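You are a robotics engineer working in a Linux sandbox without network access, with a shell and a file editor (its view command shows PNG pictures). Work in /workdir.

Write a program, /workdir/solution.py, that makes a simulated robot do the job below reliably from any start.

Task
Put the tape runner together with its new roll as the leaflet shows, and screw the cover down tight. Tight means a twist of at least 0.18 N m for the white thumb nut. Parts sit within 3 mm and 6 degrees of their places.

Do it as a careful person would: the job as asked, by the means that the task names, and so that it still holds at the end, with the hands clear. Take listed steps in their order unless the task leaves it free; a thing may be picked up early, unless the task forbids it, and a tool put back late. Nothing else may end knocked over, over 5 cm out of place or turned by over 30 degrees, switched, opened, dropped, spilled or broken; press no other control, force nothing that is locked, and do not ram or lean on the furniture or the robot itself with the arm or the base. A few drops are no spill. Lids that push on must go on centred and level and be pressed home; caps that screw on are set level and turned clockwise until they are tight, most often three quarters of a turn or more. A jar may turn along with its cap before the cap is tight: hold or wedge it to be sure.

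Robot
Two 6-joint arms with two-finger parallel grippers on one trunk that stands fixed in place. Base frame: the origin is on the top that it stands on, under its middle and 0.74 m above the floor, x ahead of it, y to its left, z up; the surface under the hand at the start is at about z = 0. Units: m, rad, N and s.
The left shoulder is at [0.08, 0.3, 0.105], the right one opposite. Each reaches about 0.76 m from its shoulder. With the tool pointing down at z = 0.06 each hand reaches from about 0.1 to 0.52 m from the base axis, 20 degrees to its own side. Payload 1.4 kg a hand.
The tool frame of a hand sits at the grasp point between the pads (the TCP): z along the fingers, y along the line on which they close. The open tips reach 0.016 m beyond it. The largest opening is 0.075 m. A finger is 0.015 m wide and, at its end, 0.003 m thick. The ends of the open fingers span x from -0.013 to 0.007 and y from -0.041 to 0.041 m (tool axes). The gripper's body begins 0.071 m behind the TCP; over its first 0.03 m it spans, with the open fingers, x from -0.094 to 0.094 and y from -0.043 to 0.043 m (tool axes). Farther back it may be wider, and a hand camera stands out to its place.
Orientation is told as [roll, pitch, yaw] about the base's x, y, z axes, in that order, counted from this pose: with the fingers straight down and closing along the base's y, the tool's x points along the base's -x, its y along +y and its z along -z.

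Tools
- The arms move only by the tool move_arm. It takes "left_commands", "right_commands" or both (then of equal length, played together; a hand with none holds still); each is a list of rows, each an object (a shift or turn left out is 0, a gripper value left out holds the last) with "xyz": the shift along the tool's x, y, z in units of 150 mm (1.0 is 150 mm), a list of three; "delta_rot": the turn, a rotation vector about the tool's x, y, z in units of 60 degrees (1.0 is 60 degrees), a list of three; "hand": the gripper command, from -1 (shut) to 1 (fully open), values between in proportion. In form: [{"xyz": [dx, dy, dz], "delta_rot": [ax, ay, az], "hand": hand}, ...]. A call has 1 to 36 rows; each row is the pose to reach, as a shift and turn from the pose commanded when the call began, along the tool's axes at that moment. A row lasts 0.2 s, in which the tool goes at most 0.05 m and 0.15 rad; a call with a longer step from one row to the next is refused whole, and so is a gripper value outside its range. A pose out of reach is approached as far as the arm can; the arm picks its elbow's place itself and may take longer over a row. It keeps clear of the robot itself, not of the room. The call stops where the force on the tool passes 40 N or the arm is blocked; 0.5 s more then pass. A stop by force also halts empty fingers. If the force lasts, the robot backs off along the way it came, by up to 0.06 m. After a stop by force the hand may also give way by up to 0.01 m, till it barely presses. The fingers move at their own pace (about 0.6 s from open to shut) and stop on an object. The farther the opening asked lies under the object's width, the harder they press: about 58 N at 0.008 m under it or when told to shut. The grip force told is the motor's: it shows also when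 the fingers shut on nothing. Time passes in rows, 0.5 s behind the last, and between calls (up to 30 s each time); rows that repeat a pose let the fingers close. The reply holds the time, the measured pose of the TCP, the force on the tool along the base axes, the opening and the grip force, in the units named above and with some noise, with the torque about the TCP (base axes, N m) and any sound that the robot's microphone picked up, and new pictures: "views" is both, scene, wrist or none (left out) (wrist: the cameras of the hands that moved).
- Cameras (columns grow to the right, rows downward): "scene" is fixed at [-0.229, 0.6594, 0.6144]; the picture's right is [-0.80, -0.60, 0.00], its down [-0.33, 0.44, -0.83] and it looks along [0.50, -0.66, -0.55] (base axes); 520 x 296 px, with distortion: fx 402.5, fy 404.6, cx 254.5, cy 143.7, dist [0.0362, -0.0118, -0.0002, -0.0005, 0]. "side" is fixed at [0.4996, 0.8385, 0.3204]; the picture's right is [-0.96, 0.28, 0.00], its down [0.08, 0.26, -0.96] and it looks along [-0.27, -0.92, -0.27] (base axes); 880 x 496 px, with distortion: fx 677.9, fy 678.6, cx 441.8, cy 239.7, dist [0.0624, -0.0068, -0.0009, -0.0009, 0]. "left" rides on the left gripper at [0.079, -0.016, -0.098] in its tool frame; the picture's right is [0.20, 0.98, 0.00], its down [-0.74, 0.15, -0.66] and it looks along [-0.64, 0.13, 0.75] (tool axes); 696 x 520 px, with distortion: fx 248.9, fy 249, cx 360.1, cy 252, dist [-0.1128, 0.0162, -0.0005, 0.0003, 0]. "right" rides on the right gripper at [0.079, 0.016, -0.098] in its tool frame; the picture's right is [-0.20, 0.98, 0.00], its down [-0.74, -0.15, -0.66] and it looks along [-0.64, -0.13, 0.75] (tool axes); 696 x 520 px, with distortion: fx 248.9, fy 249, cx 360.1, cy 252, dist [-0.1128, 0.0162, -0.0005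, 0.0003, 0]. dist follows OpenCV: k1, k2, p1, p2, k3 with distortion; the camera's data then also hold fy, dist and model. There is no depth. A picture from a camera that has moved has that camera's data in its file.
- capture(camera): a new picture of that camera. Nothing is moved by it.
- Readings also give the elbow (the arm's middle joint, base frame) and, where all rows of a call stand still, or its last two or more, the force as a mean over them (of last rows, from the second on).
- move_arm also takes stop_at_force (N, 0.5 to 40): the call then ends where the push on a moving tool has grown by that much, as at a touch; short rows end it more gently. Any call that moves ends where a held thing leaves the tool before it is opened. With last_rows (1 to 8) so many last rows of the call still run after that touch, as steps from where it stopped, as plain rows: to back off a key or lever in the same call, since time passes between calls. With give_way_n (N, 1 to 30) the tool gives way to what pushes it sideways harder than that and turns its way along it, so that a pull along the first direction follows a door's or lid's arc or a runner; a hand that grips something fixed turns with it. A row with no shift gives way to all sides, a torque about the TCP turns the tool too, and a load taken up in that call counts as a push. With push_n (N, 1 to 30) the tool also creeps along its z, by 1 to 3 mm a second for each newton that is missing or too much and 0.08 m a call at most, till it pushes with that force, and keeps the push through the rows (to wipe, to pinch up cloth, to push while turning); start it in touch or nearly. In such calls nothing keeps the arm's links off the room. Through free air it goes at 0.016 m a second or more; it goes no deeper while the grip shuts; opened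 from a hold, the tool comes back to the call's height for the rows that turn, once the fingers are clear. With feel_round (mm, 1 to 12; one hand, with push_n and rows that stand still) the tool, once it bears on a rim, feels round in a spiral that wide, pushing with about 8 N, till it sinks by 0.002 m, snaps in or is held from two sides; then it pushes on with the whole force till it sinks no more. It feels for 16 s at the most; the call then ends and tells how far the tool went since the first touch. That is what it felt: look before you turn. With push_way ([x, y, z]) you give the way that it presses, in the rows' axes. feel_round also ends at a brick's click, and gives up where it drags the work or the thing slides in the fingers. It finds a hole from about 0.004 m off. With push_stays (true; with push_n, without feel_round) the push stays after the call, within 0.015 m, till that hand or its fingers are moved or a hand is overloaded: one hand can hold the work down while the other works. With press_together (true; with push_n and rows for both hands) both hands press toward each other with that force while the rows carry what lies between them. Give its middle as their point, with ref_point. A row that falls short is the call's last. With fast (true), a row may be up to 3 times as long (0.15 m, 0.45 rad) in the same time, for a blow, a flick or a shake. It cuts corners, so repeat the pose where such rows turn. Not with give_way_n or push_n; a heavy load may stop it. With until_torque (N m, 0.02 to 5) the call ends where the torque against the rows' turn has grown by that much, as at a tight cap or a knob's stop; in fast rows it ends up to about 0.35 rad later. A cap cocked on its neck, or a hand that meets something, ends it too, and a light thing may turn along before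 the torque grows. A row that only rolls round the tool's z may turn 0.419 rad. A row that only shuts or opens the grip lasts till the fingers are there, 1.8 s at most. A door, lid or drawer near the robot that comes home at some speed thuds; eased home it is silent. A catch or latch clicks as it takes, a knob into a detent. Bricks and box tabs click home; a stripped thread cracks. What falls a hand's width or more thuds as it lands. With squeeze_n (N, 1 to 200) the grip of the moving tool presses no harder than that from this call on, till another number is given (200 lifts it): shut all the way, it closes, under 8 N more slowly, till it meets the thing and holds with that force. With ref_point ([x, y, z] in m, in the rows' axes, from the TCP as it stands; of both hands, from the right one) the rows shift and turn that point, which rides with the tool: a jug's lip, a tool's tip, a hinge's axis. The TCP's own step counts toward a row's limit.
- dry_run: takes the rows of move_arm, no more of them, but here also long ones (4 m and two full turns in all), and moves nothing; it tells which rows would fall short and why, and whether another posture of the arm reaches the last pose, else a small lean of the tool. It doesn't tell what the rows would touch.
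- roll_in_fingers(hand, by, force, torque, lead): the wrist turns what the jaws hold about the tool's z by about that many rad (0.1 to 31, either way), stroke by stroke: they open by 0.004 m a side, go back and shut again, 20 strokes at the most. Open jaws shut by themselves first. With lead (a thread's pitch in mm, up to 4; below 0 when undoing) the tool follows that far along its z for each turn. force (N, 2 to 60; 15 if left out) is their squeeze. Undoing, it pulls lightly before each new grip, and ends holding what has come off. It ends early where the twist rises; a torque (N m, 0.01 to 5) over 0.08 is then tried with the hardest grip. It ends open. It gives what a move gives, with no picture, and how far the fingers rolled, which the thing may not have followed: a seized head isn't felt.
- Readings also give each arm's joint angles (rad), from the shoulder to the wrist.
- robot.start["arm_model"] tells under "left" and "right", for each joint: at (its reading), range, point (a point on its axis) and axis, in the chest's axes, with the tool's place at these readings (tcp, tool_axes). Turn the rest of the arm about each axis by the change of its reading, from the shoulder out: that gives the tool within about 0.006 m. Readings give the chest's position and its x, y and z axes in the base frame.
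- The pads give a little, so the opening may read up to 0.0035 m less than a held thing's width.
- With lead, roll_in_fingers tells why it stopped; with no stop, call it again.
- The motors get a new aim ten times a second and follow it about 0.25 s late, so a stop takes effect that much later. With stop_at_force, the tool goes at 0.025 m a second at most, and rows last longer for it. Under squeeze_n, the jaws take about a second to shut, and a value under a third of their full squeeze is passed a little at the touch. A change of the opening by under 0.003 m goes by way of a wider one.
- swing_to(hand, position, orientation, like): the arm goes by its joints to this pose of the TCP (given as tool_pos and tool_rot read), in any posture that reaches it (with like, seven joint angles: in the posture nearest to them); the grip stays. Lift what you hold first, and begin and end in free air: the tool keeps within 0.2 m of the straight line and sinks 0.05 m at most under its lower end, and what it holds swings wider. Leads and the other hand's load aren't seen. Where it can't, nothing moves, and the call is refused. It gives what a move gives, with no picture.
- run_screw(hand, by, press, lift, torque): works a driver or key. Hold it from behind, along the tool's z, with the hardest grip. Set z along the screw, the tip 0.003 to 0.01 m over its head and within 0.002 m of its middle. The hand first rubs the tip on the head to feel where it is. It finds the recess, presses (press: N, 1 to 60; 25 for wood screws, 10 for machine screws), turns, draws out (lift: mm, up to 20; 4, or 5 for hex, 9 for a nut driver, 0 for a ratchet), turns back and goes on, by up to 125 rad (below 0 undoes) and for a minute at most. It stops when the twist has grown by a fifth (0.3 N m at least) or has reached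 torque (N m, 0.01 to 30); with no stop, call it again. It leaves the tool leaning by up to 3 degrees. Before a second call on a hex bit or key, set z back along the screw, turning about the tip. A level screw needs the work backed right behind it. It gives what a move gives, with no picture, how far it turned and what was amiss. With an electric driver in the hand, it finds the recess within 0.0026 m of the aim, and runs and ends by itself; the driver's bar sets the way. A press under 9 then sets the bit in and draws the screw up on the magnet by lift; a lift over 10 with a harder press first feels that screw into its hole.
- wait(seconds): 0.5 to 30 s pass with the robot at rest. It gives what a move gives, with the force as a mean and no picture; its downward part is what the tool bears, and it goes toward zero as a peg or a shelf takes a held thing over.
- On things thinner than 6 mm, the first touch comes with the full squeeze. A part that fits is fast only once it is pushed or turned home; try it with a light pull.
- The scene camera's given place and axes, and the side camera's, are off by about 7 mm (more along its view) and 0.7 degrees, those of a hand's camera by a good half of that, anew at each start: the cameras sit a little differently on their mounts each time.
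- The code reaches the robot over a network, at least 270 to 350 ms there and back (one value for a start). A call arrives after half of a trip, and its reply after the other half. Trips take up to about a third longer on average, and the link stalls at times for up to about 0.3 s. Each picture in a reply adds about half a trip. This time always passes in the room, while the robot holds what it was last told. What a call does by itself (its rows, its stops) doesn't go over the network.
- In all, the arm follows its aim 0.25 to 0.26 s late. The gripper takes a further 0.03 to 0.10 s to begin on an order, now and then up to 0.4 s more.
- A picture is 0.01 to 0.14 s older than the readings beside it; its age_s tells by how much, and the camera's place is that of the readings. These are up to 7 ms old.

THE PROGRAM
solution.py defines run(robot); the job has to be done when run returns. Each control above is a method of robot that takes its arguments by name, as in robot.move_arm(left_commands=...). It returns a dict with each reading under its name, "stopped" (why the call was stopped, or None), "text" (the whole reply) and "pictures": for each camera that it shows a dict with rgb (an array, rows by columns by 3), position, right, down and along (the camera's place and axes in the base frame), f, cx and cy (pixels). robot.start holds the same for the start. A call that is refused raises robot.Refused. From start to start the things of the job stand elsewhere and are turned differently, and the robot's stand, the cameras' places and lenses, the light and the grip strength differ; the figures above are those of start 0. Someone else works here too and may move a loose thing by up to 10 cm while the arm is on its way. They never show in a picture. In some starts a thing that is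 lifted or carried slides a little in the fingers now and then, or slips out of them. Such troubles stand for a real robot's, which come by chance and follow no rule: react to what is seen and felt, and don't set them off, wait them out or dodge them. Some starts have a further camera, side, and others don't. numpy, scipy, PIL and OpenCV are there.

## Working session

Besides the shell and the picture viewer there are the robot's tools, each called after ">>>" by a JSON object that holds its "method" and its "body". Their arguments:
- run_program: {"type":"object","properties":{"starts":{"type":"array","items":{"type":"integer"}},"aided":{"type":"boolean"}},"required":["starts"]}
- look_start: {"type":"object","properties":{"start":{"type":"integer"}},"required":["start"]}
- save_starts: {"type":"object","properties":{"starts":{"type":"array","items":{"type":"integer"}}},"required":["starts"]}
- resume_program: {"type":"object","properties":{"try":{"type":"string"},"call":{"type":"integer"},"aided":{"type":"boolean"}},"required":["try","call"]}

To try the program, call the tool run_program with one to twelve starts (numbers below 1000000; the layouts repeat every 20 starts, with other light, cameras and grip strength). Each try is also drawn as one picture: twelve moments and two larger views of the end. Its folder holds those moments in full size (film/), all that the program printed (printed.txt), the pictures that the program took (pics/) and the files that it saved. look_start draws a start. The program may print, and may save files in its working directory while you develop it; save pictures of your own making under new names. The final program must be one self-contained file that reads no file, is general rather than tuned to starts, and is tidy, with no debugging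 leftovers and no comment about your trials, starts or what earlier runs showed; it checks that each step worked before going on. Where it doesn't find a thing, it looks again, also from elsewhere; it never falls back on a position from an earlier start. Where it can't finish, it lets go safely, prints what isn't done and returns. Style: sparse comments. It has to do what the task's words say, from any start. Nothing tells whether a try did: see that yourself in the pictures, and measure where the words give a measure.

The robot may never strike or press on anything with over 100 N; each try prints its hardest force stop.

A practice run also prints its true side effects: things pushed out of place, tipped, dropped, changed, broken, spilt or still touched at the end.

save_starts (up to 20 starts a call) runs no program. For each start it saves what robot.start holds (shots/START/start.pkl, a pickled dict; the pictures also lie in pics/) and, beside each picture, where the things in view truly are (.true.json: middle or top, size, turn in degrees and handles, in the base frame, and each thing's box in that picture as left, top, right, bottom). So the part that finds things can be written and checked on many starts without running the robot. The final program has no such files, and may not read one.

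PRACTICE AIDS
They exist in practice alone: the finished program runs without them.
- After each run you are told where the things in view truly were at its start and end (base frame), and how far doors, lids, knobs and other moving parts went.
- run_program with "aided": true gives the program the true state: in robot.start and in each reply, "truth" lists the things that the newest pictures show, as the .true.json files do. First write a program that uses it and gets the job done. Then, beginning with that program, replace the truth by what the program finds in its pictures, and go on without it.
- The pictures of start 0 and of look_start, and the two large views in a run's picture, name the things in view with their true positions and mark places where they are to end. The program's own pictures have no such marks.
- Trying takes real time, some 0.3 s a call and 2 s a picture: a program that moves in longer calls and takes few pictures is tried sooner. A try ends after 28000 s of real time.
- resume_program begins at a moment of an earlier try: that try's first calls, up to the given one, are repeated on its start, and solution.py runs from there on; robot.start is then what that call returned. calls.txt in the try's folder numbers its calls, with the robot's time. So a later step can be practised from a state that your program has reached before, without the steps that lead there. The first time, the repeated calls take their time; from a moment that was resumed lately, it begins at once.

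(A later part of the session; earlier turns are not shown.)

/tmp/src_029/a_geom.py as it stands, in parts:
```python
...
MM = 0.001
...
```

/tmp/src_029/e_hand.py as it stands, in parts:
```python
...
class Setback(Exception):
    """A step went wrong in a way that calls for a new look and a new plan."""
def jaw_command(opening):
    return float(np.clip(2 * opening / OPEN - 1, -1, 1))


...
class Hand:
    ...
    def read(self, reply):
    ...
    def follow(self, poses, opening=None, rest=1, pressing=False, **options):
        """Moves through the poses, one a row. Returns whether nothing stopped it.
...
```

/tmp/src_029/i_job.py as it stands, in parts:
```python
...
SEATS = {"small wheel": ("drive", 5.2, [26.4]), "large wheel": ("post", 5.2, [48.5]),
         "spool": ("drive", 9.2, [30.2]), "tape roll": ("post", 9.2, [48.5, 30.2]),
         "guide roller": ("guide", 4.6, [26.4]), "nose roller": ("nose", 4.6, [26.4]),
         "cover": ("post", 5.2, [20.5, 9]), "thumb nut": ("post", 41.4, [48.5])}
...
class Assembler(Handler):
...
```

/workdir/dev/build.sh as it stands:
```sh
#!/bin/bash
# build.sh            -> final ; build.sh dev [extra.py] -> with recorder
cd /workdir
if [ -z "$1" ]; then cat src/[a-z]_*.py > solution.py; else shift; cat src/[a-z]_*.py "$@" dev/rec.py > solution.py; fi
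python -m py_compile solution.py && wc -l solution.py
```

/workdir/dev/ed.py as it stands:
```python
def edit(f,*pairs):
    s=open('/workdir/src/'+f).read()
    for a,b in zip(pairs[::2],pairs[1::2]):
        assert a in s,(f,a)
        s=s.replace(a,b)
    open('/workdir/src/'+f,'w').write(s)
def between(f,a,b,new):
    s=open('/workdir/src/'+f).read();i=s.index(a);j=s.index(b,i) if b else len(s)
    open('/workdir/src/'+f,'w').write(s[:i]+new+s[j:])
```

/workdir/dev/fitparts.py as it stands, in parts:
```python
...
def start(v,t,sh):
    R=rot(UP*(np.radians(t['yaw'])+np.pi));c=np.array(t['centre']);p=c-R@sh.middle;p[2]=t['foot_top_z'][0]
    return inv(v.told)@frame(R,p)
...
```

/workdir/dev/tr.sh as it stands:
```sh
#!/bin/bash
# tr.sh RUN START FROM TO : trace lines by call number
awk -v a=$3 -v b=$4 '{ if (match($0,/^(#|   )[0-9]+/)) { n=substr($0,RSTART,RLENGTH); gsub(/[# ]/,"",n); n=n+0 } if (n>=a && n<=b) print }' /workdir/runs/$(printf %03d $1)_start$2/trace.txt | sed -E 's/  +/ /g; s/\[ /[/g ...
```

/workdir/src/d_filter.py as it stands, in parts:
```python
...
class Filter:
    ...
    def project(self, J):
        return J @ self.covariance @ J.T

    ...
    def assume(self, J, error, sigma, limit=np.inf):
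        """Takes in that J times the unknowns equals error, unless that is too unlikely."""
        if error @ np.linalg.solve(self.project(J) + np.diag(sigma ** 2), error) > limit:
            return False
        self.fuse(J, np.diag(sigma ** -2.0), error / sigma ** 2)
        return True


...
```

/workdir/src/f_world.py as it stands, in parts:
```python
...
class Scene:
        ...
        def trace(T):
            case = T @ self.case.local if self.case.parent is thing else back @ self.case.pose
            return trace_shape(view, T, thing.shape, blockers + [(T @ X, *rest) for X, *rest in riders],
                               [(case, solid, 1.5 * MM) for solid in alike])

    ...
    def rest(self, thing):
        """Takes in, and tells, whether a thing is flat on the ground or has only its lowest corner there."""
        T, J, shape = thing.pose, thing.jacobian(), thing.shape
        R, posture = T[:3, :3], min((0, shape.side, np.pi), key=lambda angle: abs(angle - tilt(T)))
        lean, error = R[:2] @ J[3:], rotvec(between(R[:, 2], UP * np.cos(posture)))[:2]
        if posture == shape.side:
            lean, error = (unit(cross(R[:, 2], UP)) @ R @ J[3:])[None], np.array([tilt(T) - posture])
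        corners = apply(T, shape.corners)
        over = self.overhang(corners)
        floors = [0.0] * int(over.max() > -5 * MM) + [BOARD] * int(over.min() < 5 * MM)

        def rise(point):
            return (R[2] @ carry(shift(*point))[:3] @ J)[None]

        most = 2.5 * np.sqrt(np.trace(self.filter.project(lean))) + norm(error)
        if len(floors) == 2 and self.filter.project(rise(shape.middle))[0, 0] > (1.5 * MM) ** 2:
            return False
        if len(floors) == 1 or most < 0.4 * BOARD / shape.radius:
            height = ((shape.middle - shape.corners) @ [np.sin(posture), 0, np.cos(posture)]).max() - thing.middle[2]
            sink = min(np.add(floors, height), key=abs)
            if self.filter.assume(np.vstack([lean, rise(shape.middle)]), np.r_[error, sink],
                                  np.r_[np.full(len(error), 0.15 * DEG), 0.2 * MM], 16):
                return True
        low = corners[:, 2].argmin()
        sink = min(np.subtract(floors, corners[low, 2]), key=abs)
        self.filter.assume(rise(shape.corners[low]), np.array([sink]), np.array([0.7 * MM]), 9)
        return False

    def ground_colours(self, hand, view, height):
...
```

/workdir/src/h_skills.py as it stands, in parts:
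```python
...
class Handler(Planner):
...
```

```bash
cd /workdir; dev/tr.sh 32 201 0 110 175
```

```text
 1 mv l n22 at [293. 99. 137.] short [-3.2 1.3 3.] [-0. -0.3 -0.3] F[-1.2 2.2 -1.3] T-0.01 w74.8 
 3 mv l n10 at [201. 291. 139.] short [-1.4 -0.7 0.8] [-0.1 0. -0.3] F[0.8 -0.3 0.6] T-0.01 w74.8 
 5 mv l n4 at [219. 343. 139.] short [1. -3. 0.7] [-0. -0.4 0.1] F[-1.5 -0.9 -0.8] T-0.01 w74.8 
 7 mv r n12 at [290. -105. 138.] short [-0. 4.7 2.2] [0.2 -0.4 0.3] F[-1.9 -0.9 -1.] T0.00 w74.9 
 9 mv r n9 at [201. -289. 140.] short [-0.9 -0.9 0.2] [0. 0.4 0.] F[1.4 -0.4 0.9] T-0.06 w74.9 
 11 mv r n4 at [218. -341. 141.] short [2.2 0.9 -0.7] [0.1 -0.3 -0.3] F[-0.5 0.5 -0.7] T0.04 w74.9 
 12 detect cover [280. -22. 31.] tilt0.0r
 12 see cover True q0.79 sc0.56 sh1.00 su5 d[-1.4 5.2 4.2] [-0.7 0.1 -0.2] tilt0.0r 
 12 see cover False q0.54 sc0.39 sh0.09 su1 d[0. 0. 0.] [0. 0. 0.] tilt0.0r 
 12 see cover True q0.81 sc0.53 sh0.84 su15 d[-4.3 3.3 -5.5] [-0.3 1.4 0.] tilt0.1r 
 12 see cover True q0.71 sc0.48 sh1.00 su3 d[0. -1.6 -0.8] [0.3 -0.2 -0.1] tilt0.1r 
 12 see cover False q0.71 sc0.41 sh0.17 su6 d[0. 0. 0.] [0. 0. 0.] tilt0.1r 
#12 step
 13 mv r n9 at [230. -154. 56.] short [1.6 -0.2 -0.9] [-0.2 -0.2 -0.1] F[-0.5 -0.3 0.7] T0.03 w74.9 
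 14 detect thumb nut [209. -173. 1.] tilt179.4
 14 detect thumb nut [209. -173. 1.] tilt179.3
#14 take_part thumb nut
#14 take thumb nut . 0.0151
 plan thumb nut none
#14 take thumb nut .
 plan thumb nut none
#14 clear . . thumb nut
Setback: there is too little room.
#14 recover left
 15 mv l n1 at [223. 342. 136.] short [-0.4 -0.9 0.4] [-0.1 -0. -0.5] F[0.6 -0.8 0.1] T0.05 w74.8 
#15 recover right
 16 mv r n6 at [232. -154. 100.] short [-0.8 -0.8 0.1] [-0.1 0. -0.] F[-0.3 0.4 -0.4] T0.01 w74.9 
#16 step
#16 take_part thumb nut
#16 take thumb nut . 0.0151
 plan thumb nut none
#16 take thumb nut .
 plan thumb nut cost13.9 right pitch 39->-40 yaw 160->69 to [383. 169. 24.] 1.9s
 17 grip (0.0436,) -> 44.2 F[0.6 0.2 -0.3] 
 19 mv r n39 at [180. -164. 51.] short [-1. 0.7 -2.9] [-0.3 0.5 0.2] F[0.2 0. 0.2] T-0.04 w44.2 
 20 see thumb nut True q0.87 sc0.70 sh1.00 su1 d[-0.2 -0.4 0.4] [0.4 0.2 0.3] tilt178.8 
 20 detect thumb nut [209. -172. -1.] tilt178.0
#20 pick right thumb nut [-6. -3. -9.]
 21 mv r n3 at [191. -168. 28.] short [-0.2 0.3 0.6] [-0. -0.4 -0.] F[-0.2 0. 0.4] T0.04 w44.2 
 22 see thumb nut True q0.95 sc0.72 sh1.00 su0 d[0.1 -0.1 -0.4] [0.1 0.3 0.] tilt177.8 
 23 mv r n2 at [201. -169. 13.] short [1.1 -1.2 1.8] [-0.2 -0.7 0.1] F[-0.6 -0.6 1.8] T-0.01 w44.2 
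 24 see thumb nut True q0.99 sc0.77 sh1.00 su1 d[-0.1 -0.1 -0.2] [-0. 0. -0.] tilt177.8 
 25 mv r n1 at [202. -170. 14.] short [0.4 -0.5 1.2] [-0.1 -0.6 0.] F[-0.6 1.7 -0.1] T-0.04 w44.2 
 26 mv r n1 at [201. -170. 14.] short [0.5 -0.3 1.4] [0.1 -0.1 0.] F[0.3 0.4 0.2] T0.01 w44.2 
 27 grip (0,) -> 26.2 F[-1.1 -0.8 0.3] 
#27 hold right thumb nut
#27 step
#27 fit_part right
#27 put_down right .
 29 mv r n49 at [379. 161. 45.] short [1.2 1.3 -0.3] [0.2 0.2 -0.1] F[-1.7 -2. 0.] T0.02 w26.2 
 30 see thumb nut True q0.66 sc0.45 sh0.68 su0 d[-0.1 -0.1 -0.1] [0.3 0. -0.3] tilt102.3 
 31 mv r n3 at [381. 162. 34.] short [-0.6 0.6 -2.4] [0.5 0.5 -0.1] F[-1.2 -1.9 0.6] T-0.01 w26.2 
#31 release right .
 32 grip (0.0376,) -> 38.3 F[0.3 2.3 -0.2] 
 33 mv r n4 at [372. 139. 62.] short [-0.5 -1.4 0.2] [-0.1 0.1 0.3] F[1.2 2.7 1.2] T-0.05 w38.3 
 34 see thumb nut True q0.68 sc0.51 sh1.00 su9 d[3.2 -1.8 1.6] [1.9 6.1 1.8] tilt107.9 
 34 detect thumb nut [386. 171. 22.] tilt90.0r
#34 step
#34 take_part thumb nut
#34 take thumb nut . 0.0151
 plan thumb nut none
#34 take thumb nut .
 plan thumb nut cost3.2 left pitch 38->-36 yaw 71->-1 to [408. 275. 11.] 0.5s
 35 mv r n25 at [222. -339. 141.] short [-1.9 -0.7 -1.1] [-0.3 0.4 -0.5] F[0.3 -1. 1.1] T0.06 w38.3 
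 36 grip (0.0436,) -> 44.0 F[-0.6 -0.8 -1.4] 
 37 mv l n10 at [395. 204. 62.] short [1.9 -2.3 0.8] [-0.5 -0.2 0.1] F[-2.9 0.4 0.2] T-0.05 w44.0 
 38 see thumb nut True q0.89 sc0.63 sh1.00 su1 d[0.7 -1.1 0.6] [-0.5 0. 0.5] tilt90.0r 
#38 pick left thumb nut [-8. -5. 15.]
 39 mv l n3 at [391. 190. 45.] short [0.7 -1. 0.8] [-0.2 -0. 0.] F[-0.3 0.4 1.9] T-0.04 w44.0 
 40 see thumb nut True q0.77 sc0.57 sh1.00 su0 d[0.1 -0.1 0.1] [-0.1 0. 0.1] tilt90.0r 
 41 mv l n2 at [388. 180. 31.] short [-0.1 -1.6 0.3] [-0.2 -0.1 0.1] F[0.3 0.8 1.] T-0.01 w44.0 
 42 see thumb nut True q0.96 sc0.73 sh1.00 su2 d[-0.3 -0.2 -0.2] [-0.1 -0.1 0.1] tilt90.0r 
 43 mv l n1 at [387. 179. 31.] short [0.8 -0.2 -0.2] [-0.1 -0.2 -0.1] F[-0.3 0.3 0.9] T0.00 w44.0 
 44 grip (0,) -> 26.2 F[-1.9 -0.4 0.1] 
#44 hold left thumb nut
#44 step
#44 fit_part left
#44 put_down left .
 45 mv l n24 at [400. 275. 39.] short [1.7 -0.3 0.] [0.1 -0.3 -0.] F[0. 0.1 0.4] T0.00 w26.2 
 46 see thumb nut True q0.92 sc0.79 sh0.57 su0 d[0. 0.1 0.1] [-0.1 -0.2 -0.1] tilt16.5 
 47 mv l n4 at [402. 276. 27.] short [-0.2 -0.5 -0.6] [0.2 -0. -0.1] F[-0.2 0.5 3.6] T0.02 w26.2 
#47 release left .
 48 grip (0.0376,) -> 37.2 F[-0.8 -0.4 1.2] 
 49 mv l n4 at [381. 275. 57.] short [-1.8 0.4 1.6] [0.1 0.2 0.3] F[0.6 0.9 -0.8] T-0.04 w37.2 
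 50 see thumb nut True q0.97 sc0.60 sh1.00 su1 d[4.8 0.1 -2.8] [-0.3 -0.2 -0.4] tilt0.1r 
#50 step
#50 take_part thumb nut
#50 take thumb nut . 0.0151
 plan thumb nut cost1.2 left pitch -8->-8 yaw -2->-52 to [289. -61. 45.] 1.3s
 51 mv l n4 at [400. 275. 69.] short [-1.2 0.2 -1.7] [0.1 0.7 -0.2] F[-2.4 0.2 -0.3] T-0.01 w43.2 
 52 see thumb nut True q0.95 sc0.64 sh1.00 su0 d[0.2 -0.4 0.] [0. -0. 0.1] tilt0.1r 
#52 pick left thumb nut [-4. 0. 20.]
 53 mv l n2 at [400. 275. 48.] short [2. -0.2 -1.7] [-0.1 0.2 -0.2] F[0. -0.2 0.9] T0.02 w43.2 
 54 see thumb nut True q0.94 sc0.59 sh1.00 su0 d[-0.2 -0.2 0.2] [0.1 -0.1 0.3] tilt0.1r 
 55 mv l n2 at [404. 275. 28.] short [0.8 -0.2 0.2] [-0.1 0. -0.3] F[-1. 0.2 1.2] T-0.01 w43.2 
 56 see thumb nut True q0.92 sc0.55 sh1.00 su1 d[-0.4 -0.1 0.2] [0. -0.1 0.1] tilt0.1r 
 57 mv l n1 at [404. 276. 27.] short [1.2 -0.5 0.9] [-0.1 -0.2 -0.4] F[-1.6 0.4 0.2] T-0.03 w43.2 
 58 mv l n1 at [406. 275. 27.] short [-1. -0. 0.5] [-0.1 -0.1 -0.1] F[-2.1 1.2 0.4] T0.02 w43.2 
 59 grip (0,) -> 26.3 F[-0.2 0.9 0.7] 
#59 hold left thumb nut
#59 step
#59 fit_part left
#59 present left [289. -60. 45.]
 60 mv l n23 at [288. -57. 80.] short [-0.9 -1.2 -0.7] [0.1 -0.1 0.] F[0. -1.9 0.8] T0.00 w26.3 misfit [1. -1.1 15.8] [0.6 -0. 0.]
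 61 see cover True q0.75 sc0.59 sh0.78 su20 d[1.5 2.4 -3.2] [0.4 0.2 -0.3] tilt0.3r misfit [-0.1 -0.1 -0.] [0. -0. -0.1]
 61 see thumb nut True q0.97 sc0.55 sh0.62 su1 d[-0.5 -0. 0.3] [0.1 -0.5 0.1] tilt0.2 misfit [-1.2 0.7 11.6] [0.1 0. 0.]
#61 line_up left 0.0101
 62 mv l n1 at [287. -58. 74.] short [0.5 -0.2 0.6] [-0.2 -0.2 -0.] F[1.5 -3.8 1.1] T-0.01 w26.3 misfit [0.4 0.5 9.5] [0.2 -0.2 0.]
 63 see cover True q0.76 sc0.63 sh0.78 su7 d[0.1 0.4 -1.] [0.1 0.1 -0.1] tilt0.3r misfit [-0.2 -0.1 -0.] [0. -0. -0.1]
 63 see thumb nut True q0.94 sc0.55 sh0.62 su1 d[-0.2 0. 0.2] [-0. -0.6 -0.1] tilt0.6 misfit [-0.2 0.7 8.6] [-0.2 0.3 0.]
 64 mv l n5 at [286. -58. 66.] short [1.9 0. -2.1] [0.2 -0.1 0.1] F[1.1 -1.9 4.9] T0.02 w26.3 misfit [0.2 1.9 2.2] [0.1 0.2 0.]
 65 see cover True q0.81 sc0.69 sh0.83 su9 d[-0.1 -0.4 -1.4] [0.1 0. 0.1] tilt0.3r misfit [-0.2 -0.1 -0.] [0. -0. -0.1]
 65 see thumb nut True q0.97 sc0.63 sh0.62 su1 d[-0.2 0. 0.2] [0. -0.4 -0.] tilt0.9 misfit [-0.6 1. 1.3] [-0.3 0.6 0.]
 66 mv l n2 at [286. -58. 66.] short [0.8 -0.1 -2.5] [0.2 0.1 -0.1] F[-0.9 -2.6 4.7] T-0.04 w26.3 misfit [0.2 0.7 2.] [-0. 0.2 0.]
#66 release left .
 67 grip (0.0376,) -> 36.9 F[0.7 -1.3 1.2] 
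 68 mv l n4 at [284. -55. 103.] short [-1.1 0.4 1.7] [-0. -0. -0.] F[-1.8 2.1 -2.3] T0.02 w36.9 
 69 see cover True q0.97 sc0.75 sh0.95 su6 d[0.6 -0. -1.5] [0.1 0. 0.] tilt0.3r misfit [-0.2 -0.1 -0.] [0. -0.1 -0.1]
 69 see thumb nut True q1.00 sc0.77 sh1.00 su1 d[-0.3 -0.4 -0.] [-0.3 -1.2 0.] tilt1.7 misfit [-0.3 0.8 1.2] [-0.9 1. 0.]
#69 step
#69 step
#69 tighten
 70 mv l n21 at [222. 342. 141.] short [-2. -1.6 -1.5] [0. -0. -0.1] F[-0.6 0. -0.1] T0.00 w36.9 
 71 mv r n21 at [290. -65. 89.] short [-0.1 1.4 -0.4] [0. -0.1 0.4] F[1. 0.8 0.3] T-0.02 w43.9 
 72 see cover True q0.95 sc0.62 sh0.68 su5 d[1.5 1.2 -1.] [-0.1 0. 0.] tilt0.3r misfit [-0.2 -0.1 0.] [0. -0.1 -0.1]
 72 see thumb nut True q0.99 sc0.64 sh1.00 su0 d[0.1 0. 0.2] [-0.1 0.3 0.1] tilt1.8 misfit [-0.5 0.7 1.] [-0.8 1.3 0.]
 73 mv r n2 at [288. -65. 69.] short [1.3 1.9 -0.7] [0.4 -0.2 0.2] F[-0.7 -0.8 0.9] T0.00 w43.9 
 74 mv r n1 at [289. -64. 68.] short [0.3 0.1 0.1] [0.1 0. -0.] F[0.5 0.2 0.2] T-0.01 w43.9 
 75 see cover True q0.95 sc0.59 sh0.63 su2 d[-0.1 0.4 -0.6] [0. 0. -0.1] tilt0.3r misfit [-0.2 -0.1 0.] [0. -0.1 -0.1]
 75 see thumb nut True q0.98 sc0.56 sh1.00 su0 d[-0.1 0. 0.] [-0.1 -0.1 -0.1] tilt1.7 misfit [-0.5 0.8 1.] [-0.7 1.2 0.]
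 76 grip (0,) -> 26.6 F[-0.8 -2.5 -0.2] 
 77 mv r n22 at [286. -60. 65.] short [0.6 -0.5 -1.7] [-0.4 0.1 -0.8] F[2.7 0.8 7.3] T0.05 w26.3 
 78 mv r n1 at [285. -59. 66.] short [0.2 -0.3 -0.3] [-0.1 -0.1 -0.] F[-1.5 -1.1 0.8] T0.02 w26.3 
 79 grip (0.0436,) -> 43.3 F[-0.6 -2.6 -0.5] 
 80 mv r n21 at [289. -64. 66.] short [0.4 0.1 1.4] [0.1 0. 0.1] F[0.8 0.3 -0.4] T-0.01 w43.3 
 81 see cover True q0.94 sc0.61 sh0.62 su1 d[-0.3 0.2 -0.5] [0. -0. -0.1] tilt0.3r misfit [-0.3 -0.1 0.] [0. -0.1 -0.1]
 81 see thumb nut True q0.98 sc0.58 sh1.00 su0 d[-0. -0. 0.3] [-0.3 0.1 -0.] tilt1.7 misfit [-0.5 0.7 0.8] [-0.4 1.4 0.]
 82 mv r n1 at [290. -63. 67.] short [0.1 -0.3 0.9] [0. 0. -0.] F[0.1 0. -0.8] T0.02 w43.3 
 83 grip (0,) -> 26.5 F[1.1 0.7 0.] 
 84 mv r n22 at [285. -60. 65.] short [0.9 -0.1 -2.5] [-0.2 0.2 -1.] F[2.6 -0.3 5.2] T0.01 w26.3 
 85 mv r n1 at [285. -60. 66.] short [0. 0.1 -0.3] [0. 0. -0.1] F[0.4 -0.8 1.1] T0.01 w26.3 
 86 grip (0.0436,) -> 43.4 F[0.4 -0.3 0.8] 
 87 mv r n21 at [290. -63. 65.] short [-0.1 -0.4 1.4] [0.2 -0.1 0.1] F[1.8 2.2 0.1] T-0.03 w43.4 
 88 see cover True q0.96 sc0.63 sh0.62 su1 d[0.1 0.7 -0.2] [0. 0. 0.3] tilt0.4r misfit [-0.3 -0.1 0.] [0. -0.1 -0.1]
 88 see thumb nut True q0.98 sc0.55 sh1.00 su1 d[0. -0. 0.5] [0.1 -0. -0.] tilt1.7 misfit [-0.5 0.7 0.3] [-0.5 1.3 0.]
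 89 mv r n1 at [289. -64. 67.] short [0.1 0. 0.7] [0.1 0.1 0.1] F[1.4 1.8 0.3] T-0.03 w43.4 
 90 grip (0,) -> 26.5 F[-0.1 0.7 0.2] 
 91 mv r n22 at [286. -60. 65.] short [0.3 -0.4 -2.] [-0.1 -0.1 -1.4] F[0.8 -0.3 6.1] T0.07 w26.4 
 92 mv r n1 at [285. -60. 65.] short [0. -0.2 -0.3] [-0.1 0. -0.1] F[-1.4 -3. 1.5] T-0.02 w26.4 
 93 grip (0.0436,) -> 43.5 F[-1.9 -2.3 -0.2] 
 94 mv r n21 at [289. -64. 66.] short [0.2 -0.2 0.9] [-0. 0.1 0.4] F[0.7 1.7 0.9] T-0.05 w43.5 
 95 see cover True q0.96 sc0.61 sh0.62 su1 d[-0.4 0.2 -0.3] [0. 0. 0.2] tilt0.4r misfit [-0.3 -0.1 0.] [0. -0.1 -0.1]
 95 see thumb nut True q0.95 sc0.56 sh1.00 su1 d[-0. 0.1 0.6] [-0.1 0.3 -0.1] tilt2.0 misfit [-0.5 0.8 -0.2] [-0.5 1.6 0.]
 96 mv r n1 at [290. -64. 67.] short [-1.1 -0.3 0.] [-0. 0.2 0.3] F[0. -1.6 -1.] T-0.02 w43.5 
 97 mv r n1 at [290. -63. 67.] short [-0.4 -0.7 0.2] [-0.1 0.3 0.2] F[0.9 0.5 0.3] T-0.02 w43.5 
 98 grip (0,) -> 26.7 F[0. 0.9 0.8] 
 99 mv r n22 at [285. -60. 65.] short [0.3 -0.2 -2.2] [-0.2 0.3 -1.1] F[1.8 0.7 4.6] T0.09 w26.3 
 100 mv r n1 at [285. -60. 65.] short [-0.1 -0.1 -0.3] [0.1 -0. -0.1] F[-1.3 -2.2 -0.3] T0.01 w26.3 
 101 grip (0.0436,) -> 43.5 F[-0.6 -0.9 -0.2] 
 102 mv r n21 at [288. -64. 66.] short [0.6 0.2 0.6] [0.1 0. 0.2] F[0.4 -1. -1.3] T-0.02 w43.5 
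 103 see cover True q0.95 sc0.62 sh0.63 su0 d[-0.1 0.2 -0.2] [0. 0. -0.] tilt0.4r misfit [-0.3 -0.1 0.] [0. -0.1 -0.1]
 103 see thumb nut True q0.99 sc0.58 sh1.00 su1 d[0.1 0.1 0.5] [-0.1 -0.1 0.1] tilt1.9 misfit [-0.6 0.8 -0.7] [-0.3 1.6 0.]
 104 grip (0,) -> 26.5 F[-0.8 -0.3 -0.4] 
 105 mv r n22 at [285. -60. 64.] short [0.6 -0.5 -2.1] [-0.3 0. -1.] F[-0.3 -2.9 1.8] T0.07 w26.5 
 106 mv r n1 at [285. -60. 65.] short [-0.1 -0.2 -0.4] [-0.1 -0.1 -0.1] F[-2.7 -2.4 -1.] T0.01 w26.6 
 107 grip (0.0436,) -> 43.5 F[-0.4 -0.1 0.5] 
 108 mv r n21 at [289. -65. 66.] short [0. 0.9 0.3] [-0.1 0. 0.2] F[1.9 1.3 1.7] T0.00 w43.5 
 109 see cover True q0.95 sc0.64 sh0.62 su0 d[-0.5 -0.1 -0.2] [0. 0. 0.1] tilt0.4r misfit [-0.3 -0.1 0.] [0. -0.1 -0.1]
 109 see thumb nut True q0.98 sc0.59 sh1.00 su0 d[-0. 0.1 0.5] [-0. 0.1 -0.] tilt2.0 misfit [-0.6 0.8 -1.2] [-0.3 1.7 0.]
 110 mv r n1 at [289. -64. 66.] short [0.2 0.2 -0.2] [-0.1 0.1 -0.] F[0.1 -1.5 -0.3] T0.00 w43.5 
```

```bash
cd /workdir; python - <<'E'
exec(open('dev/ed.py').read())
edit('f_world.py',
'''        if len(floors) == 2 and self.filter.project(rise(shape.middle))[0, 0] > (1.5 * MM) ** 2:
            return False
''','''        low = corners[:, 2].argmin()
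        sinks = np.subtract(floors, corners[low, 2])
        if len(floors) == 2 and np.abs(sinks).max() < 2.7 * np.sqrt(self.filter.project(rise(shape.middle))[0, 0]):
            return False
''',
'''        low = corners[:, 2].argmin()
        sink = min(np.subtract(floors, corners[low, 2]), key=abs)
        self.filter.assume(rise(shape.corners[low]), np.array([sink]), np.array([0.7 * MM]), 9)
''','''        self.filter.assume(rise(shape.corners[low]), np.array([min(sinks, key=abs)]), np.array([0.7 * MM]), 9)
''')
E
cat > dev/x_drop.py <<'E'

# practice harness: lets parts fall while they are carried; stops before the nut is run down
_plain=run
SHARE,NAMES_=0.6,None
def run(robot):
    rng=np.random.default_rng(int(abs(robot.start['left_tool_pos'][0]*1e4+robot.start['right_tool_pos'][1]*1e7)))
    todo={n for n in list(SEATS)+['case'] if rng.random()<(1 if 'wheel' in n or 'nut' in n else SHARE)}
    move=Handler.move
    def faulty(s,hand,poses,opening=None,**o):
        t=hand.load
        if not t or t.name not in todo or len(poses)<9: return move(s,hand,poses,opening,**o)
        todo.discard(t.name);k=int(rng.integers(4,min(len(poses),34)))
        real=robot._r.move_arm
        class Wrap:
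            def __getattr__(_,n): return getattr(robot,n)
            def move_arm(_,**kw):
                rows=kw[hand.side+'_commands'];rows[max(len(rows)-3,0)]['hand']=jaw_command(t.shape.width+.012)
                return robot.move_arm(**kw)
        hand.robot=Wrap()
        try: hand.follow(poses[:k+2],rest=0)
        finally: hand.robot=robot
        print(f'DROP {t.name} row {k}/{len(poses)} from {(t.middle*1000).round()}')
        hand.stopped='left the tool'
        raise Setback('dropped')
    Handler.move=faulty
    def tighten(s): s.tight=True
    Assembler.tighten=tighten
    _plain(robot)
E
dev/build.sh dev dev/x_drop.py
```

```text
2315 solution.py
```

>>> {"method": "run_program", "body": {"starts": [40,41,42,43,45,49], "aided": true}}

```text
start 40: the program ran to its end; ended at 483 s after 260 calls; force stops 0; side effects: none; picture: runs/033_start40/film.png
truly, at the start (base frame, m): tape runner case middle [0.28, 0.048, 0.033], turned -90.0 degrees; large drive wheel middle [0.424, 0.046, 0.021], turned -133.0 degrees; small drive wheel middle [0.459, 0.333, 0.021], turned -79.0 degrees; new tape roll middle [0.21, 0.296, 0.016], turned 146.0 degrees; red winding spool middle [0.384, 0.203, 0.016], turned -56.0 degrees; black nose roller middle [0.195, -0.03, 0.018], turned 76.0 degrees; green guide roller middle [0.16, -0.185, 0.01], turned -94.0 degrees; tape runner cover middle [0.366, -0.196, 0.031], turned -122.0 degrees; white thumb nut middle [0.229, -0.09, 0.015], turned 99.0 degrees; runner project board middle [0.32, 0.04, 0.004], turned -90.0 degrees; leaflet middle [0.586, 0.045, 0.133], turned -90.0 degrees
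truly, at the end (base frame, m): tape runner case middle [0.28, 0.049, 0.033], turned -90.0 degrees; large drive wheel middle [0.28, 0.005, 0.026], turned -140.0 degrees; small drive wheel middle [0.28, 0.056, 0.026], turned -120.0 degrees; new tape roll middle [0.281, 0.005, 0.026], turned 42.0 degrees; red winding spool middle [0.28, 0.057, 0.026], turned -101.0 degrees; black nose roller middle [0.279, 0.13, 0.023], turned 68.0 degrees; green guide roller middle [0.284, 0.095, 0.023], turned -34.0 degrees; tape runner cover middle [0.28, 0.049, 0.036], turned -90.0 degrees; white thumb nut middle [0.28, 0.005, 0.057], turned 170.0 degrees; runner project board middle [0.32, 0.04, 0.004], turned -90.0 degrees
DROP small wheel row 9/19 from [390. 159.  61.]
Setback: dropped.
The small wheel has slipped out.
DROP large wheel row 7/14 from [351.  15.  87.]
Setback: dropped.
The large wheel has slipped out.
DROP nose roller row 5/16 from [225.   5.  67.]
Setback: dropped.
The nose roller has slipped out.
DROP thumb nut row 7/17 from [248. -64.  82.]
Setback: dropped.
The thumb nut has slipped out.
The tape runner is put together and its cover is screwed down tight.
calls 260 pics 96 cpu 85

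start 41: the program ran to its end; ended at 628 s after 347 calls; force stops 0; side effects: none; picture: runs/033_start41/film.png
truly, at the start (base frame, m): tape runner case middle [0.212, -0.035, 0.031], turned -84.0 degrees; large drive wheel middle [0.244, 0.287, 0.021], turned -77.0 degrees; small drive wheel middle [0.337, 0.302, 0.021], turned 70.0 degrees; new tape roll middle [0.485, 0.158, 0.016], turned 4.0 degrees; red winding spool middle [0.458, 0.324, 0.016], turned 146.0 degrees; black nose roller middle [0.382, 0.171, 0.018], turned -33.0 degrees; green guide roller middle [0.456, 0.109, 0.018], turned -79.0 degrees; tape runner cover middle [0.445, -0.021, 0.031], turned -90.0 degrees; white thumb nut middle [0.164, -0.171, 0.007], turned 165.0 degrees; runner project board middle [0.37, 0.09, 0.004], turned -90.0 degrees; leaflet middle [0.633, 0.11, 0.133], turned -91.0 degrees
truly, at the end (base frame, m): tape runner case middle [0.279, -0.017, 0.033], turned -80.0 degrees; large drive wheel middle [0.286, -0.059, 0.026], turned 170.0 degrees; small drive wheel middle [0.277, -0.01, 0.026], turned 39.0 degrees; new tape roll middle [0.285, -0.06, 0.026], turned -47.0 degrees; red winding spool middle [0.276, -0.01, 0.026], turned 166.0 degrees; black nose roller middle [0.264, 0.064, 0.023], turned -100.0 degrees; green guide roller middle [0.275, 0.03, 0.023], turned -151.0 degrees; tape runner cover middle [0.278, -0.017, 0.036], turned -80.0 degrees; white thumb nut middle [0.286, -0.059, 0.057], turned -128.0 degrees; runner project board middle [0.37, 0.09, 0.004], turned -90.0 degrees
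DROP small wheel row 7/20 from [363. 194.  62.]
Setback: dropped.
The small wheel has slipped out.
DROP large wheel row 21/25 from [292. -63.  88.]
Setback: dropped.
The large wheel has slipped out.
DROP spool row 18/22 from [284. -13.  61.]
Setback: dropped.
The spool has slipped out.
DROP tape roll row 4/19 from [493. 154.  80.]
Setback: dropped.
The tape roll has slipped out.
DROP guide roller row 13/16 from [277.  28.  59.]
Setback: dropped.
The guide roller has slipped out.
DROP nose roller row 14/18 from [270.  63.  64.]
Setback: dropped.
The nose roller has slipped out.
DROP thumb nut row 9/16 from [ 242. -108.   92.]
Setback: dropped.
The thumb nut has slipped out.
The tape runner is put together and its cover is screwed down tight.
calls 347 pics 122 cpu 117

start 42: the program ran to its end; ended at 695 s after 373 calls; force stops 0; side effects: none; picture: runs/033_start42/film.png
truly, at the start (base frame, m): tape runner case middle [0.223, -0.006, 0.033], turned -47.0 degrees; large drive wheel middle [0.301, 0.399, 0.013], turned -77.0 degrees; small drive wheel middle [0.305, 0.126, 0.021], turned -55.0 degrees; new tape roll middle [0.199, 0.199, 0.012], turned -53.0 degrees; red winding spool middle [0.504, 0.148, 0.016], turned 95.0 degrees; black nose roller middle [0.234, -0.303, 0.01], turned -92.0 degrees; green guide roller middle [0.223, -0.161, 0.018], turned -169.0 degrees; tape runner cover middle [0.424, -0.2, 0.031], turned -65.0 degrees; white thumb nut middle [0.295, -0.176, 0.015], turned -114.0 degrees; runner project board middle [0.362, 0.036, 0.004], turned -91.0 degrees; leaflet middle [0.638, 0.027, 0.133], turned -89.0 degrees
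truly, at the end (base frame, m): tape runner case middle [0.343, -0.029, 0.033], turned -83.0 degrees; large drive wheel middle [0.348, -0.072, 0.026], turned -149.0 degrees; small drive wheel middle [0.342, -0.022, 0.026], turned -66.0 degrees; new tape roll middle [0.348, -0.071, 0.026], turned 10.0 degrees; red winding spool middle [0.342, -0.022, 0.026], turned 54.0 degrees; black nose roller middle [0.333, 0.051, 0.023], turned -78.0 degrees; green guide roller middle [0.342, 0.018, 0.023], turned 80.0 degrees; tape runner cover middle [0.343, -0.029, 0.036], turned -83.0 degrees; white thumb nut middle [0.348, -0.072, 0.057], turned 146.0 degrees; runner project board middle [0.362, 0.036, 0.004], turned -91.0 degrees
DROP case row 7/10 from [266. -22.  50.]
Setback: dropped.
The case has slipped out.
DROP small wheel row 7/12 from [277.   5.  60.]
Setback: dropped.
The small wheel has slipped out.
DROP large wheel row 22/31 from [413.  45. 100.]
Setback: dropped.
The large wheel has slipped out.
DROP spool row 12/16 from [344. -23.  61.]
Setback: dropped.
The spool has slipped out.
DROP tape roll row 5/20 from [216. 177.  92.]
Setback: dropped.
The tape roll has slipped out.
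DROP guide roller row 7/17 from [292. -87.  87.]
Setback: dropped.
The guide roller has slipped out.
DROP nose roller row 5/26 from [ 269. -289.   82.]
Setback: dropped.
The nose roller has slipped out.
DROP thumb nut row 11/14 from [356. -76.  78.]
Setback: dropped.
The thumb nut has slipped out.
The tape runner is put together and its cover is screwed down tight.
calls 373 pics 134 cpu 143

start 43: the program ran to its end; ended at 950 s after 443 calls; force stops 0; side effects: none; picture: runs/033_start43/film.png
truly, at the start (base frame, m): tape runner case middle [0.217, 0.188, 0.033], turned -1.0 degrees; large drive wheel middle [0.471, 0.277, 0.021], turned -107.0 degrees; small drive wheel middle [0.327, 0.079, 0.021], turned -60.0 degrees; new tape roll middle [0.339, 0.436, 0.016], turned 28.0 degrees; red winding spool middle [0.41, 0.113, 0.016], turned 86.0 degrees; black nose roller middle [0.271, -0.071, 0.018], turned 19.0 degrees; green guide roller middle [0.45, 0.146, 0.018], turned -44.0 degrees; tape runner cover middle [0.373, -0.061, 0.031], turned -86.0 degrees; white thumb nut middle [0.286, -0.193, 0.007], turned 51.0 degrees; runner project board middle [0.363, 0.214, 0.004], turned -90.0 degrees; leaflet middle [0.633, 0.186, 0.133], turned -93.0 degrees
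truly, at the end (base frame, m): tape runner case middle [0.271, 0.048, 0.033], turned -78.0 degrees; large drive wheel middle [0.28, 0.006, 0.026], turned -132.0 degrees; small drive wheel middle [0.27, 0.055, 0.026], turned -147.0 degrees; new tape roll middle [0.28, 0.006, 0.026], turned -47.0 degrees; red winding spool middle [0.27, 0.055, 0.026], turned 38.0 degrees; black nose roller middle [0.255, 0.128, 0.023], turned -153.0 degrees; green guide roller middle [0.266, 0.094, 0.023], turned -132.0 degrees; tape runner cover middle [0.271, 0.048, 0.036], turned -78.0 degrees; white thumb nut middle [0.28, 0.005, 0.057], turned 77.0 degrees; runner project board middle [0.363, 0.214, 0.004], turned -90.0 degrees; leaflet middle [0.633, 0.186, 0.133], turned -93.0 degrees
DROP case row 12/20 from [261.  70.  79.]
Setback: dropped.
The case has slipped out.
Setback: the small wheel is not to be found.
DROP small wheel row 7/9 from [265.  48.  55.]
Setback: dropped.
The small wheel has slipped out.
DROP large wheel row 13/22 from [371.  70.  86.]
Setback: dropped.
The large wheel has slipped out.
DROP tape roll row 6/27 from [362. 393.  79.]
Setback: dropped.
The tape roll has slipped out.
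DROP guide roller row 11/20 from [323.  91.  63.]
Setback: dropped.
The guide roller has slipped out.
DROP nose roller row 15/16 from [250. 122.  53.]
Setback: dropped.
The nose roller has slipped out.
Setback: the case is not in sight.
Setback: the case is not in sight.
DROP thumb nut row 13/16 from [278.   0.  81.]
Setback: dropped.
The thumb nut has slipped out.
The tape runner is put together and its cover is screwed down tight.
calls 443 pics 154 cpu 176

start 45: the program ran to its end; ended at 528 s after 300 calls; force stops 0; side effects: none; picture: runs/033_start45/film.png
truly, at the start (base frame, m): tape runner case middle [0.207, 0.072, 0.033], turned -6.0 degrees; large drive wheel middle [0.209, 0.26, 0.021], turned 115.0 degrees; small drive wheel middle [0.423, 0.232, 0.021], turned -145.0 degrees; new tape roll middle [0.281, 0.41, 0.008], turned -27.0 degrees; red winding spool middle [0.395, 0.112, 0.016], turned -145.0 degrees; black nose roller middle [0.174, -0.205, 0.018], turned -169.0 degrees; green guide roller middle [0.362, -0.236, 0.018], turned 76.0 degrees; tape runner cover middle [0.378, -0.075, 0.031], turned -74.0 degrees; white thumb nut middle [0.252, -0.097, 0.015], turned 80.0 degrees; runner project board middle [0.321, 0.019, 0.004], turned -91.0 degrees; leaflet middle [0.585, 0.04, 0.133], turned -90.0 degrees
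truly, at the end (base frame, m): tape runner case middle [0.231, 0.02, 0.033], turned -80.0 degrees; large drive wheel middle [0.238, -0.024, 0.026], turned 50.0 degrees; small drive wheel middle [0.23, 0.027, 0.026], turned 175.0 degrees; new tape roll middle [0.238, -0.023, 0.026], turned -83.0 degrees; red winding spool middle [0.23, 0.027, 0.026], turned -179.0 degrees; black nose roller middle [0.217, 0.1, 0.023], turned -98.0 degrees; green guide roller middle [0.229, 0.067, 0.023], turned 176.0 degrees; tape runner cover middle [0.231, 0.02, 0.036], turned -80.0 degrees; white thumb nut middle [0.239, -0.023, 0.057], turned 44.0 degrees; runner project board middle [0.321, 0.019, 0.004], turned -91.0 degrees
DROP small wheel row 6/17 from [375. 138.  63.]
Setback: dropped.
The small wheel has slipped out.
DROP large wheel row 4/22 from [212. 263.  84.]
Setback: dropped.
The large wheel has slipped out.
DROP tape roll row 14/28 from [358. 209.  88.]
Setback: dropped.
The tape roll has slipped out.
DROP nose roller row 5/28 from [ 177. -197.   89.]
Setback: dropped.
The nose roller has slipped out.
DROP thumb nut row 4/13 from [255. -92.  78.]
Setback: dropped.
The thumb nut has slipped out.
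The tape runner is put together and its cover is screwed down tight.
calls 300 pics 113 cpu 95

start 49: the program ran to its end; ended at 685 s after 355 calls; force stops 0; side effects: none; picture: runs/033_start49/film.png
truly, at the start (base frame, m): tape runner case middle [0.225, 0.055, 0.033], turned 15.0 degrees; large drive wheel middle [0.434, 0.206, 0.021], turned 4.0 degrees; small drive wheel middle [0.357, 0.191, 0.021], turned 5.0 degrees; new tape roll middle [0.242, 0.289, 0.016], turned 24.0 degrees; red winding spool middle [0.33, 0.245, 0.016], turned -132.0 degrees; black nose roller middle [0.271, 0.172, 0.018], turned 39.0 degrees; green guide roller middle [0.427, -0.113, 0.018], turned -13.0 degrees; tape runner cover middle [0.439, 0.014, 0.031], turned 75.0 degrees; white thumb nut middle [0.223, -0.218, 0.012], turned 7.0 degrees; runner project board middle [0.363, 0.088, 0.004], turned -88.0 degrees; leaflet middle [0.632, 0.108, 0.133], turned -90.0 degrees
truly, at the end (base frame, m): tape runner case middle [0.293, 0.002, 0.033], turned 60.0 degrees; large drive wheel middle [0.316, 0.04, 0.026], turned -36.0 degrees; small drive wheel middle [0.29, -0.004, 0.026], turned -45.0 degrees; new tape roll middle [0.315, 0.039, 0.026], turned -66.0 degrees; red winding spool middle [0.29, -0.004, 0.026], turned 34.0 degrees; black nose roller middle [0.253, -0.069, 0.023], turned -69.0 degrees; green guide roller middle [0.266, -0.036, 0.023], turned 118.0 degrees; tape runner cover middle [0.293, 0.002, 0.036], turned 60.0 degrees; white thumb nut middle [0.315, 0.039, 0.057], turned 33.0 degrees; runner project board middle [0.363, 0.088, 0.004], turned -88.0 degrees
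DROP small wheel row 9/19 from [339.  78.  87.]
Setback: dropped.
The small wheel has slipped out.
DROP large wheel row 8/16 from [387. 109.  84.]
Setback: dropped.
The large wheel has slipped out.
DROP spool row 17/21 from [292.  -5.  71.]
Setback: dropped.
The spool has slipped out.
DROP guide roller row 8/13 from [289. -42.  57.]
Setback: dropped.
The guide roller has slipped out.
DROP thumb nut row 20/23 from [ 335. -276.   33.]
Setback: dropped.
The thumb nut has slipped out.
The tape runner is put together and its cover is screwed down tight.
calls 355 pics 128 cpu 126
```

```bash
cd /workdir; cat > dev/drops.py <<'E'
import sys,re,glob
for f in sorted(glob.glob(f'/workdir/runs/{int(sys.argv[1]):03d}_start*/trace.txt')):
    L=open(f).read().split('\n');print(f.split('/')[-2])
    for i,l in enumerate(L):
        if l.startswith('DROP'):
            name=l[5:l.index(' row')];out=[];pics=0
            for m in L[i+1:]:
                if re.match(r'#\d+ hold \w+ '+name,m) or m.startswith('DROP'): out.append(m.split()[0]);break
                if ' detect '+name in m: out.append(re.sub(r'\s+',' ',m.replace(' detect '+name,'')).strip())
            print('  ',name,'|',' ; '.join(out)[:200])
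E
python dev/drops.py 33
```

```text
033_start40
   small wheel | 24 [432. 239. 20.] tilt0.1r ; 24 [432. 239. 20.] tilt0.1r ; 30 [429. 239. 26.] tilt0.5 ; #37
   large wheel | 69 [421. 43. 21.] tilt0.1r ; 69 [421. 43. 21.] tilt0.1r ; 71 [421. 43. 21.] tilt0.1r ; #77
   nose roller | 172 [193. -32. 18.] tilt0.0r ; 172 [192. -32. 18.] tilt0.0r ; 174 [192. -32. 18.] tilt0.0r ; #179
   thumb nut | 235 [228. -90. 15.] tilt0.0r ; 235 [228. -91. 15.] tilt0.0r ; 237 [228. -90. 15.] tilt0.0r ; #243
033_start41
   small wheel | 41 [358. 259. 20.] tilt0.1r ; 41 [358. 259. 20.] tilt0.1r ; 43 [358. 259. 20.] tilt0.1r ; #48
   large wheel | 77 [325. 4. 26.] tilt11.2 ; 77 [325. 4. 26.] tilt11.2 ; 79 [324. 4. 27.] tilt11.7 ; #85
   spool | 113 [335. 34. 15.] tilt0.0r ; 113 [335. 35. 15.] tilt0.0r ; 115 [335. 34. 15.] tilt0.0r ; #120
   tape roll | 149 [492. 155. 16.] tilt0.1r ; 149 [491. 155. 16.] tilt0.1r ; 151 [491. 155. 16.] tilt0.0r ; #156
   guide roller | 205 [311. 34. 15.] tilt90.0r ; 205 [311. 34. 15.] tilt90.0r ; 207 [311. 35. 15.] tilt90.0r ; #214
   nose roller | 266 [296. 78. 18.] tilt0.1r ; 266 [296. 78. 18.] tilt0.1r ; 268 [296. 78. 18.] tilt0.0r ; #275
   thumb nut | 328 [ 210. -136. 7.] tilt0.0r ; 328 [ 210. -136. 7.] tilt0.0r ; 330 [ 210. -136. 7.] tilt0.0r ; #336
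033_start42
   case | 41 [246. -16. 32.] tilt0.0r ; #48
   small wheel | 69 [306. 82. 20.] tilt0.1r ; 69 [306. 82. 20.] tilt0.1r ; 71 [306. 82. 20.] tilt0.1r ; #76
   large wheel | 102 [427. 122. 21.] tilt0.0r ; 102 [427. 122. 21.] tilt0.0r ; 104 [427. 122. 21.] tilt0.1r ; #109
   spool | 141 [410. 22. 15.] tilt0.0r ; 141 [410. 22. 15.] tilt0.0r ; 143 [410. 22. 15.] tilt0.0r ; #149
   tape roll | 180 [201. 196. 13.] tilt11.9 ; 180 [201. 196. 13.] tilt11.9 ; 182 [201. 196. 13.] tilt10.8 ; #187
   guide roller | 229 [ 268. -139. 15.] tilt90.0r ; 229 [ 268. -138. 15.] tilt90.0r ; 233 [ 268. -138. 15.] tilt90.0r ; #239
   nose roller | 282 [ 255. -300. 9.] tilt90.0r ; 282 [ 255. -300. 9.] tilt90.0r ; 284 [ 255. -300. 9.] tilt90.0r ; #290
   thumb nut | 354 [ 341. -110. 50.] tilt0.4 ; 354 [ 341. -110. 50.] tilt0.4 ; 356 [ 341. -109. 52.] tilt0.4 ; #362
033_start43
   case | 23 [250. 110. 41.] tilt14.5 ; #68
   small wheel | 91 [284. 53. 30.] tilt14.6 ; 91 [284. 53. 30.] tilt14.6 ; 93 [284. 53. 30.] tilt15.4 ; #100
   large wheel | 132 [415. 143. 35.] tilt29.3 ; 134 [414. 142. 35.] tilt27.9 ; 139 [414. 142. 35.] tilt29.1 ; #145
   tape roll | 194 [338. 433. 16.] tilt0.0r ; 194 [337. 433. 16.] tilt0.0r ; 196 [337. 433. 16.] tilt0.0r ; #202
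   guide roller | 235 [363. 101. 18.] tilt0.0r ; 235 [363. 101. 18.] tilt0.0r ; 237 [363. 102. 18.] tilt0.0r ; #244
   nose roller | 272 [254. 105. 22.] tilt89.6 ; 272 [254. 105. 22.] tilt89.6 ; 276 [254. 105. 19.] tilt91.3 ; #283
   thumb nut | 392 [317. -80. 15.] tilt180.0r ; 392 [317. -80. 15.] tilt180.0r ; 394 [317. -81. 15.] tilt180.0r ; #401
033_start45
   small wheel | 51 [419. 215. 20.] tilt0.1r ; 51 [419. 215. 20.] tilt0.0r ; 53 [419. 215. 20.] tilt0.0r ; #59
   large wheel | 83 [212. 263. 21.] tilt0.0r ; 83 [212. 263. 21.] tilt0.0r ; 85 [212. 263. 21.] tilt0.1r ; #90
   tape roll | 138 [352. 281. 16.] tilt0.0r ; 138 [352. 281. 16.] tilt0.0r ; 140 [352. 281. 16.] tilt0.0r ; #145
   nose roller | 204 [ 177. -202. 18.] tilt0.0r ; 204 [ 177. -202. 18.] tilt0.0r ; 206 [ 177. -202. 18.] tilt0.0r ; #212
   thumb nut | 279 [255. -93. 15.] tilt0.0r ; 279 [255. -93. 15.] tilt0.0r ; 281 [255. -93. 15.] tilt0.0r ; #287
033_start49
   small wheel | 38 [357. 142. 20.] tilt0.1r ; 38 [357. 142. 20.] tilt0.1r ; 40 [356. 142. 21.] tilt0.0r ; #45
   large wheel | 72 [426. 176. 21.] tilt0.0r ; 72 [426. 176. 21.] tilt0.0r ; 74 [424. 176. 22.] tilt1.1 ; #81
   spool | 106 [301. 20. 34.] tilt89.8 ; 106 [301. 20. 34.] tilt89.8 ; 110 [301. 20. 33.] tilt90.0 ; #116
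   guide roller | 185 [345. -74. 15.] tilt90.0r ; 185 [345. -74. 15.] tilt90.0r ; 189 [345. -74. 15.] tilt90.0r ; #195
   thumb nut | 321 [ 339. -324. 7.] tilt180.0r ; 321 [ 339. -324. 7.] tilt180.0r ; 323 [ 338. -325. 7.] tilt180.0r ; #328
```

```bash
cd /workdir; grep -n -E "Setback|DROP" runs/033_start43/trace.txt; awk '/DROP case/{p=1} p{print} /DROP small/{exit}' runs/033_start43/trace.txt | sed -E 's/  +/ /g' | grep -v " mv " | cut -c1-140 | head -60
```

```text
33:DROP case row 12/20 from [261.  70.  79.]
34:Setback: dropped.
66:Setback: the small wheel is not to be found.
117:DROP small wheel row 7/9 from [265.  48.  55.]
118:Setback: dropped.
186:DROP large wheel row 13/22 from [371.  70.  86.]
187:Setback: dropped.
302:DROP tape roll row 6/27 from [362. 393.  79.]
303:Setback: dropped.
381:DROP guide roller row 11/20 from [323.  91.  63.]
382:Setback: dropped.
451:DROP nose roller row 15/16 from [250. 122.  53.]
452:Setback: dropped.
550:Setback: the case is not in sight.
570:Setback: the case is not in sight.
669:DROP thumb nut row 13/16 from [278.   0.  81.]
670:Setback: dropped.
DROP case row 12/20 from [261. 70. 79.]
Setback: dropped.
#17 recover left
 18 grip (0,) -> 0.0 F[-0.2 0.8 0.3] 
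The case has slipped out.
#18 release left .
 19 grip (0.016,) -> 16.0 F[-0.1 -0.7 0.3] 
#20 recover right
#21 step
 23 detect case [250. 110. 41.] tilt14.5
Setback: the small wheel is not to be found.
#57 recover left
#58 recover right
#59 step
#59 take_case
#59 take case .
 plan case cost2.3 left pitch -14->0 yaw -1->-35 to [273. -3. 8.] 2.4s
 60 grip (0.022,) -> 22.5 F[-0.5 0.2 -1. ] 
 62 see case True q0.90 sc0.65 sh0.89 su2 d[-0. 0.1 -0.1] [-0. 0. 0.] tilt14.0 
#62 pick left case [52. 2. 29.]
 64 see case True q0.92 sc0.67 sh0.84 su7 d[ 0. 0.3 -0.2] [0. 0. 0.1] tilt14.0 
 66 see case True q0.92 sc0.66 sh0.83 su6 d[ 0.1 0.5 -0.3] [0. 0.1 0.1] tilt14.0 
 68 grip (0,) -> 5.2 F[-0.1 -1.3 0.8] 
#68 hold left case
#68 step
#68 put_down left .
 70 see case True q0.94 sc0.67 sh0.80 su3 d[ 0.2 0. -0.8] [-0.1 -0.1 0.1] tilt0.6 
#71 release left .
 72 grip (0.016,) -> 15.7 F[ 0.8 -0.6 1.2] 
 74 see case True q0.98 sc0.75 sh0.85 su0 d[-0.4 0.1 -0.3] [ 0.2 0.1 -0. ] tilt0.1r 
#74 step
 76 detect small wheel [326. 74. 20.] tilt0.2r
 76 detect small wheel [326. 74. 20.] tilt0.1r
#76 take_part small wheel
#76 take small wheel . 0.0292
 plan small wheel cost0.7 left pitch -0->0 yaw -29->-49 to [265. 47. 13.] 2.7s
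 78 see small wheel True q0.94 sc0.61 sh1.00 su3 d[-0.1 -0.3 0. ] [-0. -0. -0.1] tilt0.2r 
 78 detect small wheel [326. 74. 20.] tilt0.1r
#78 pick left small wheel [-2. 1. 27.]
 80 see small wheel True q0.95 sc0.64 sh0.96 su0 d[ 0. -0. 0.] [-0. -0. -0.] tilt0.1r 
 82 see small wheel True q0.93 sc0.65 sh0.76 su0 d[-0. -0. 0.] [-0. -0. -0.] tilt0.1r 
 84 grip (0,) -> 14.7 F[-1.4 1.7 0.5] 
#84 hold left small wheel
#84 step
#84 fit_part left
#84 present left [265. 48. 13.]
DROP small wheel row 7/9 from [265. 48. 55.]
```

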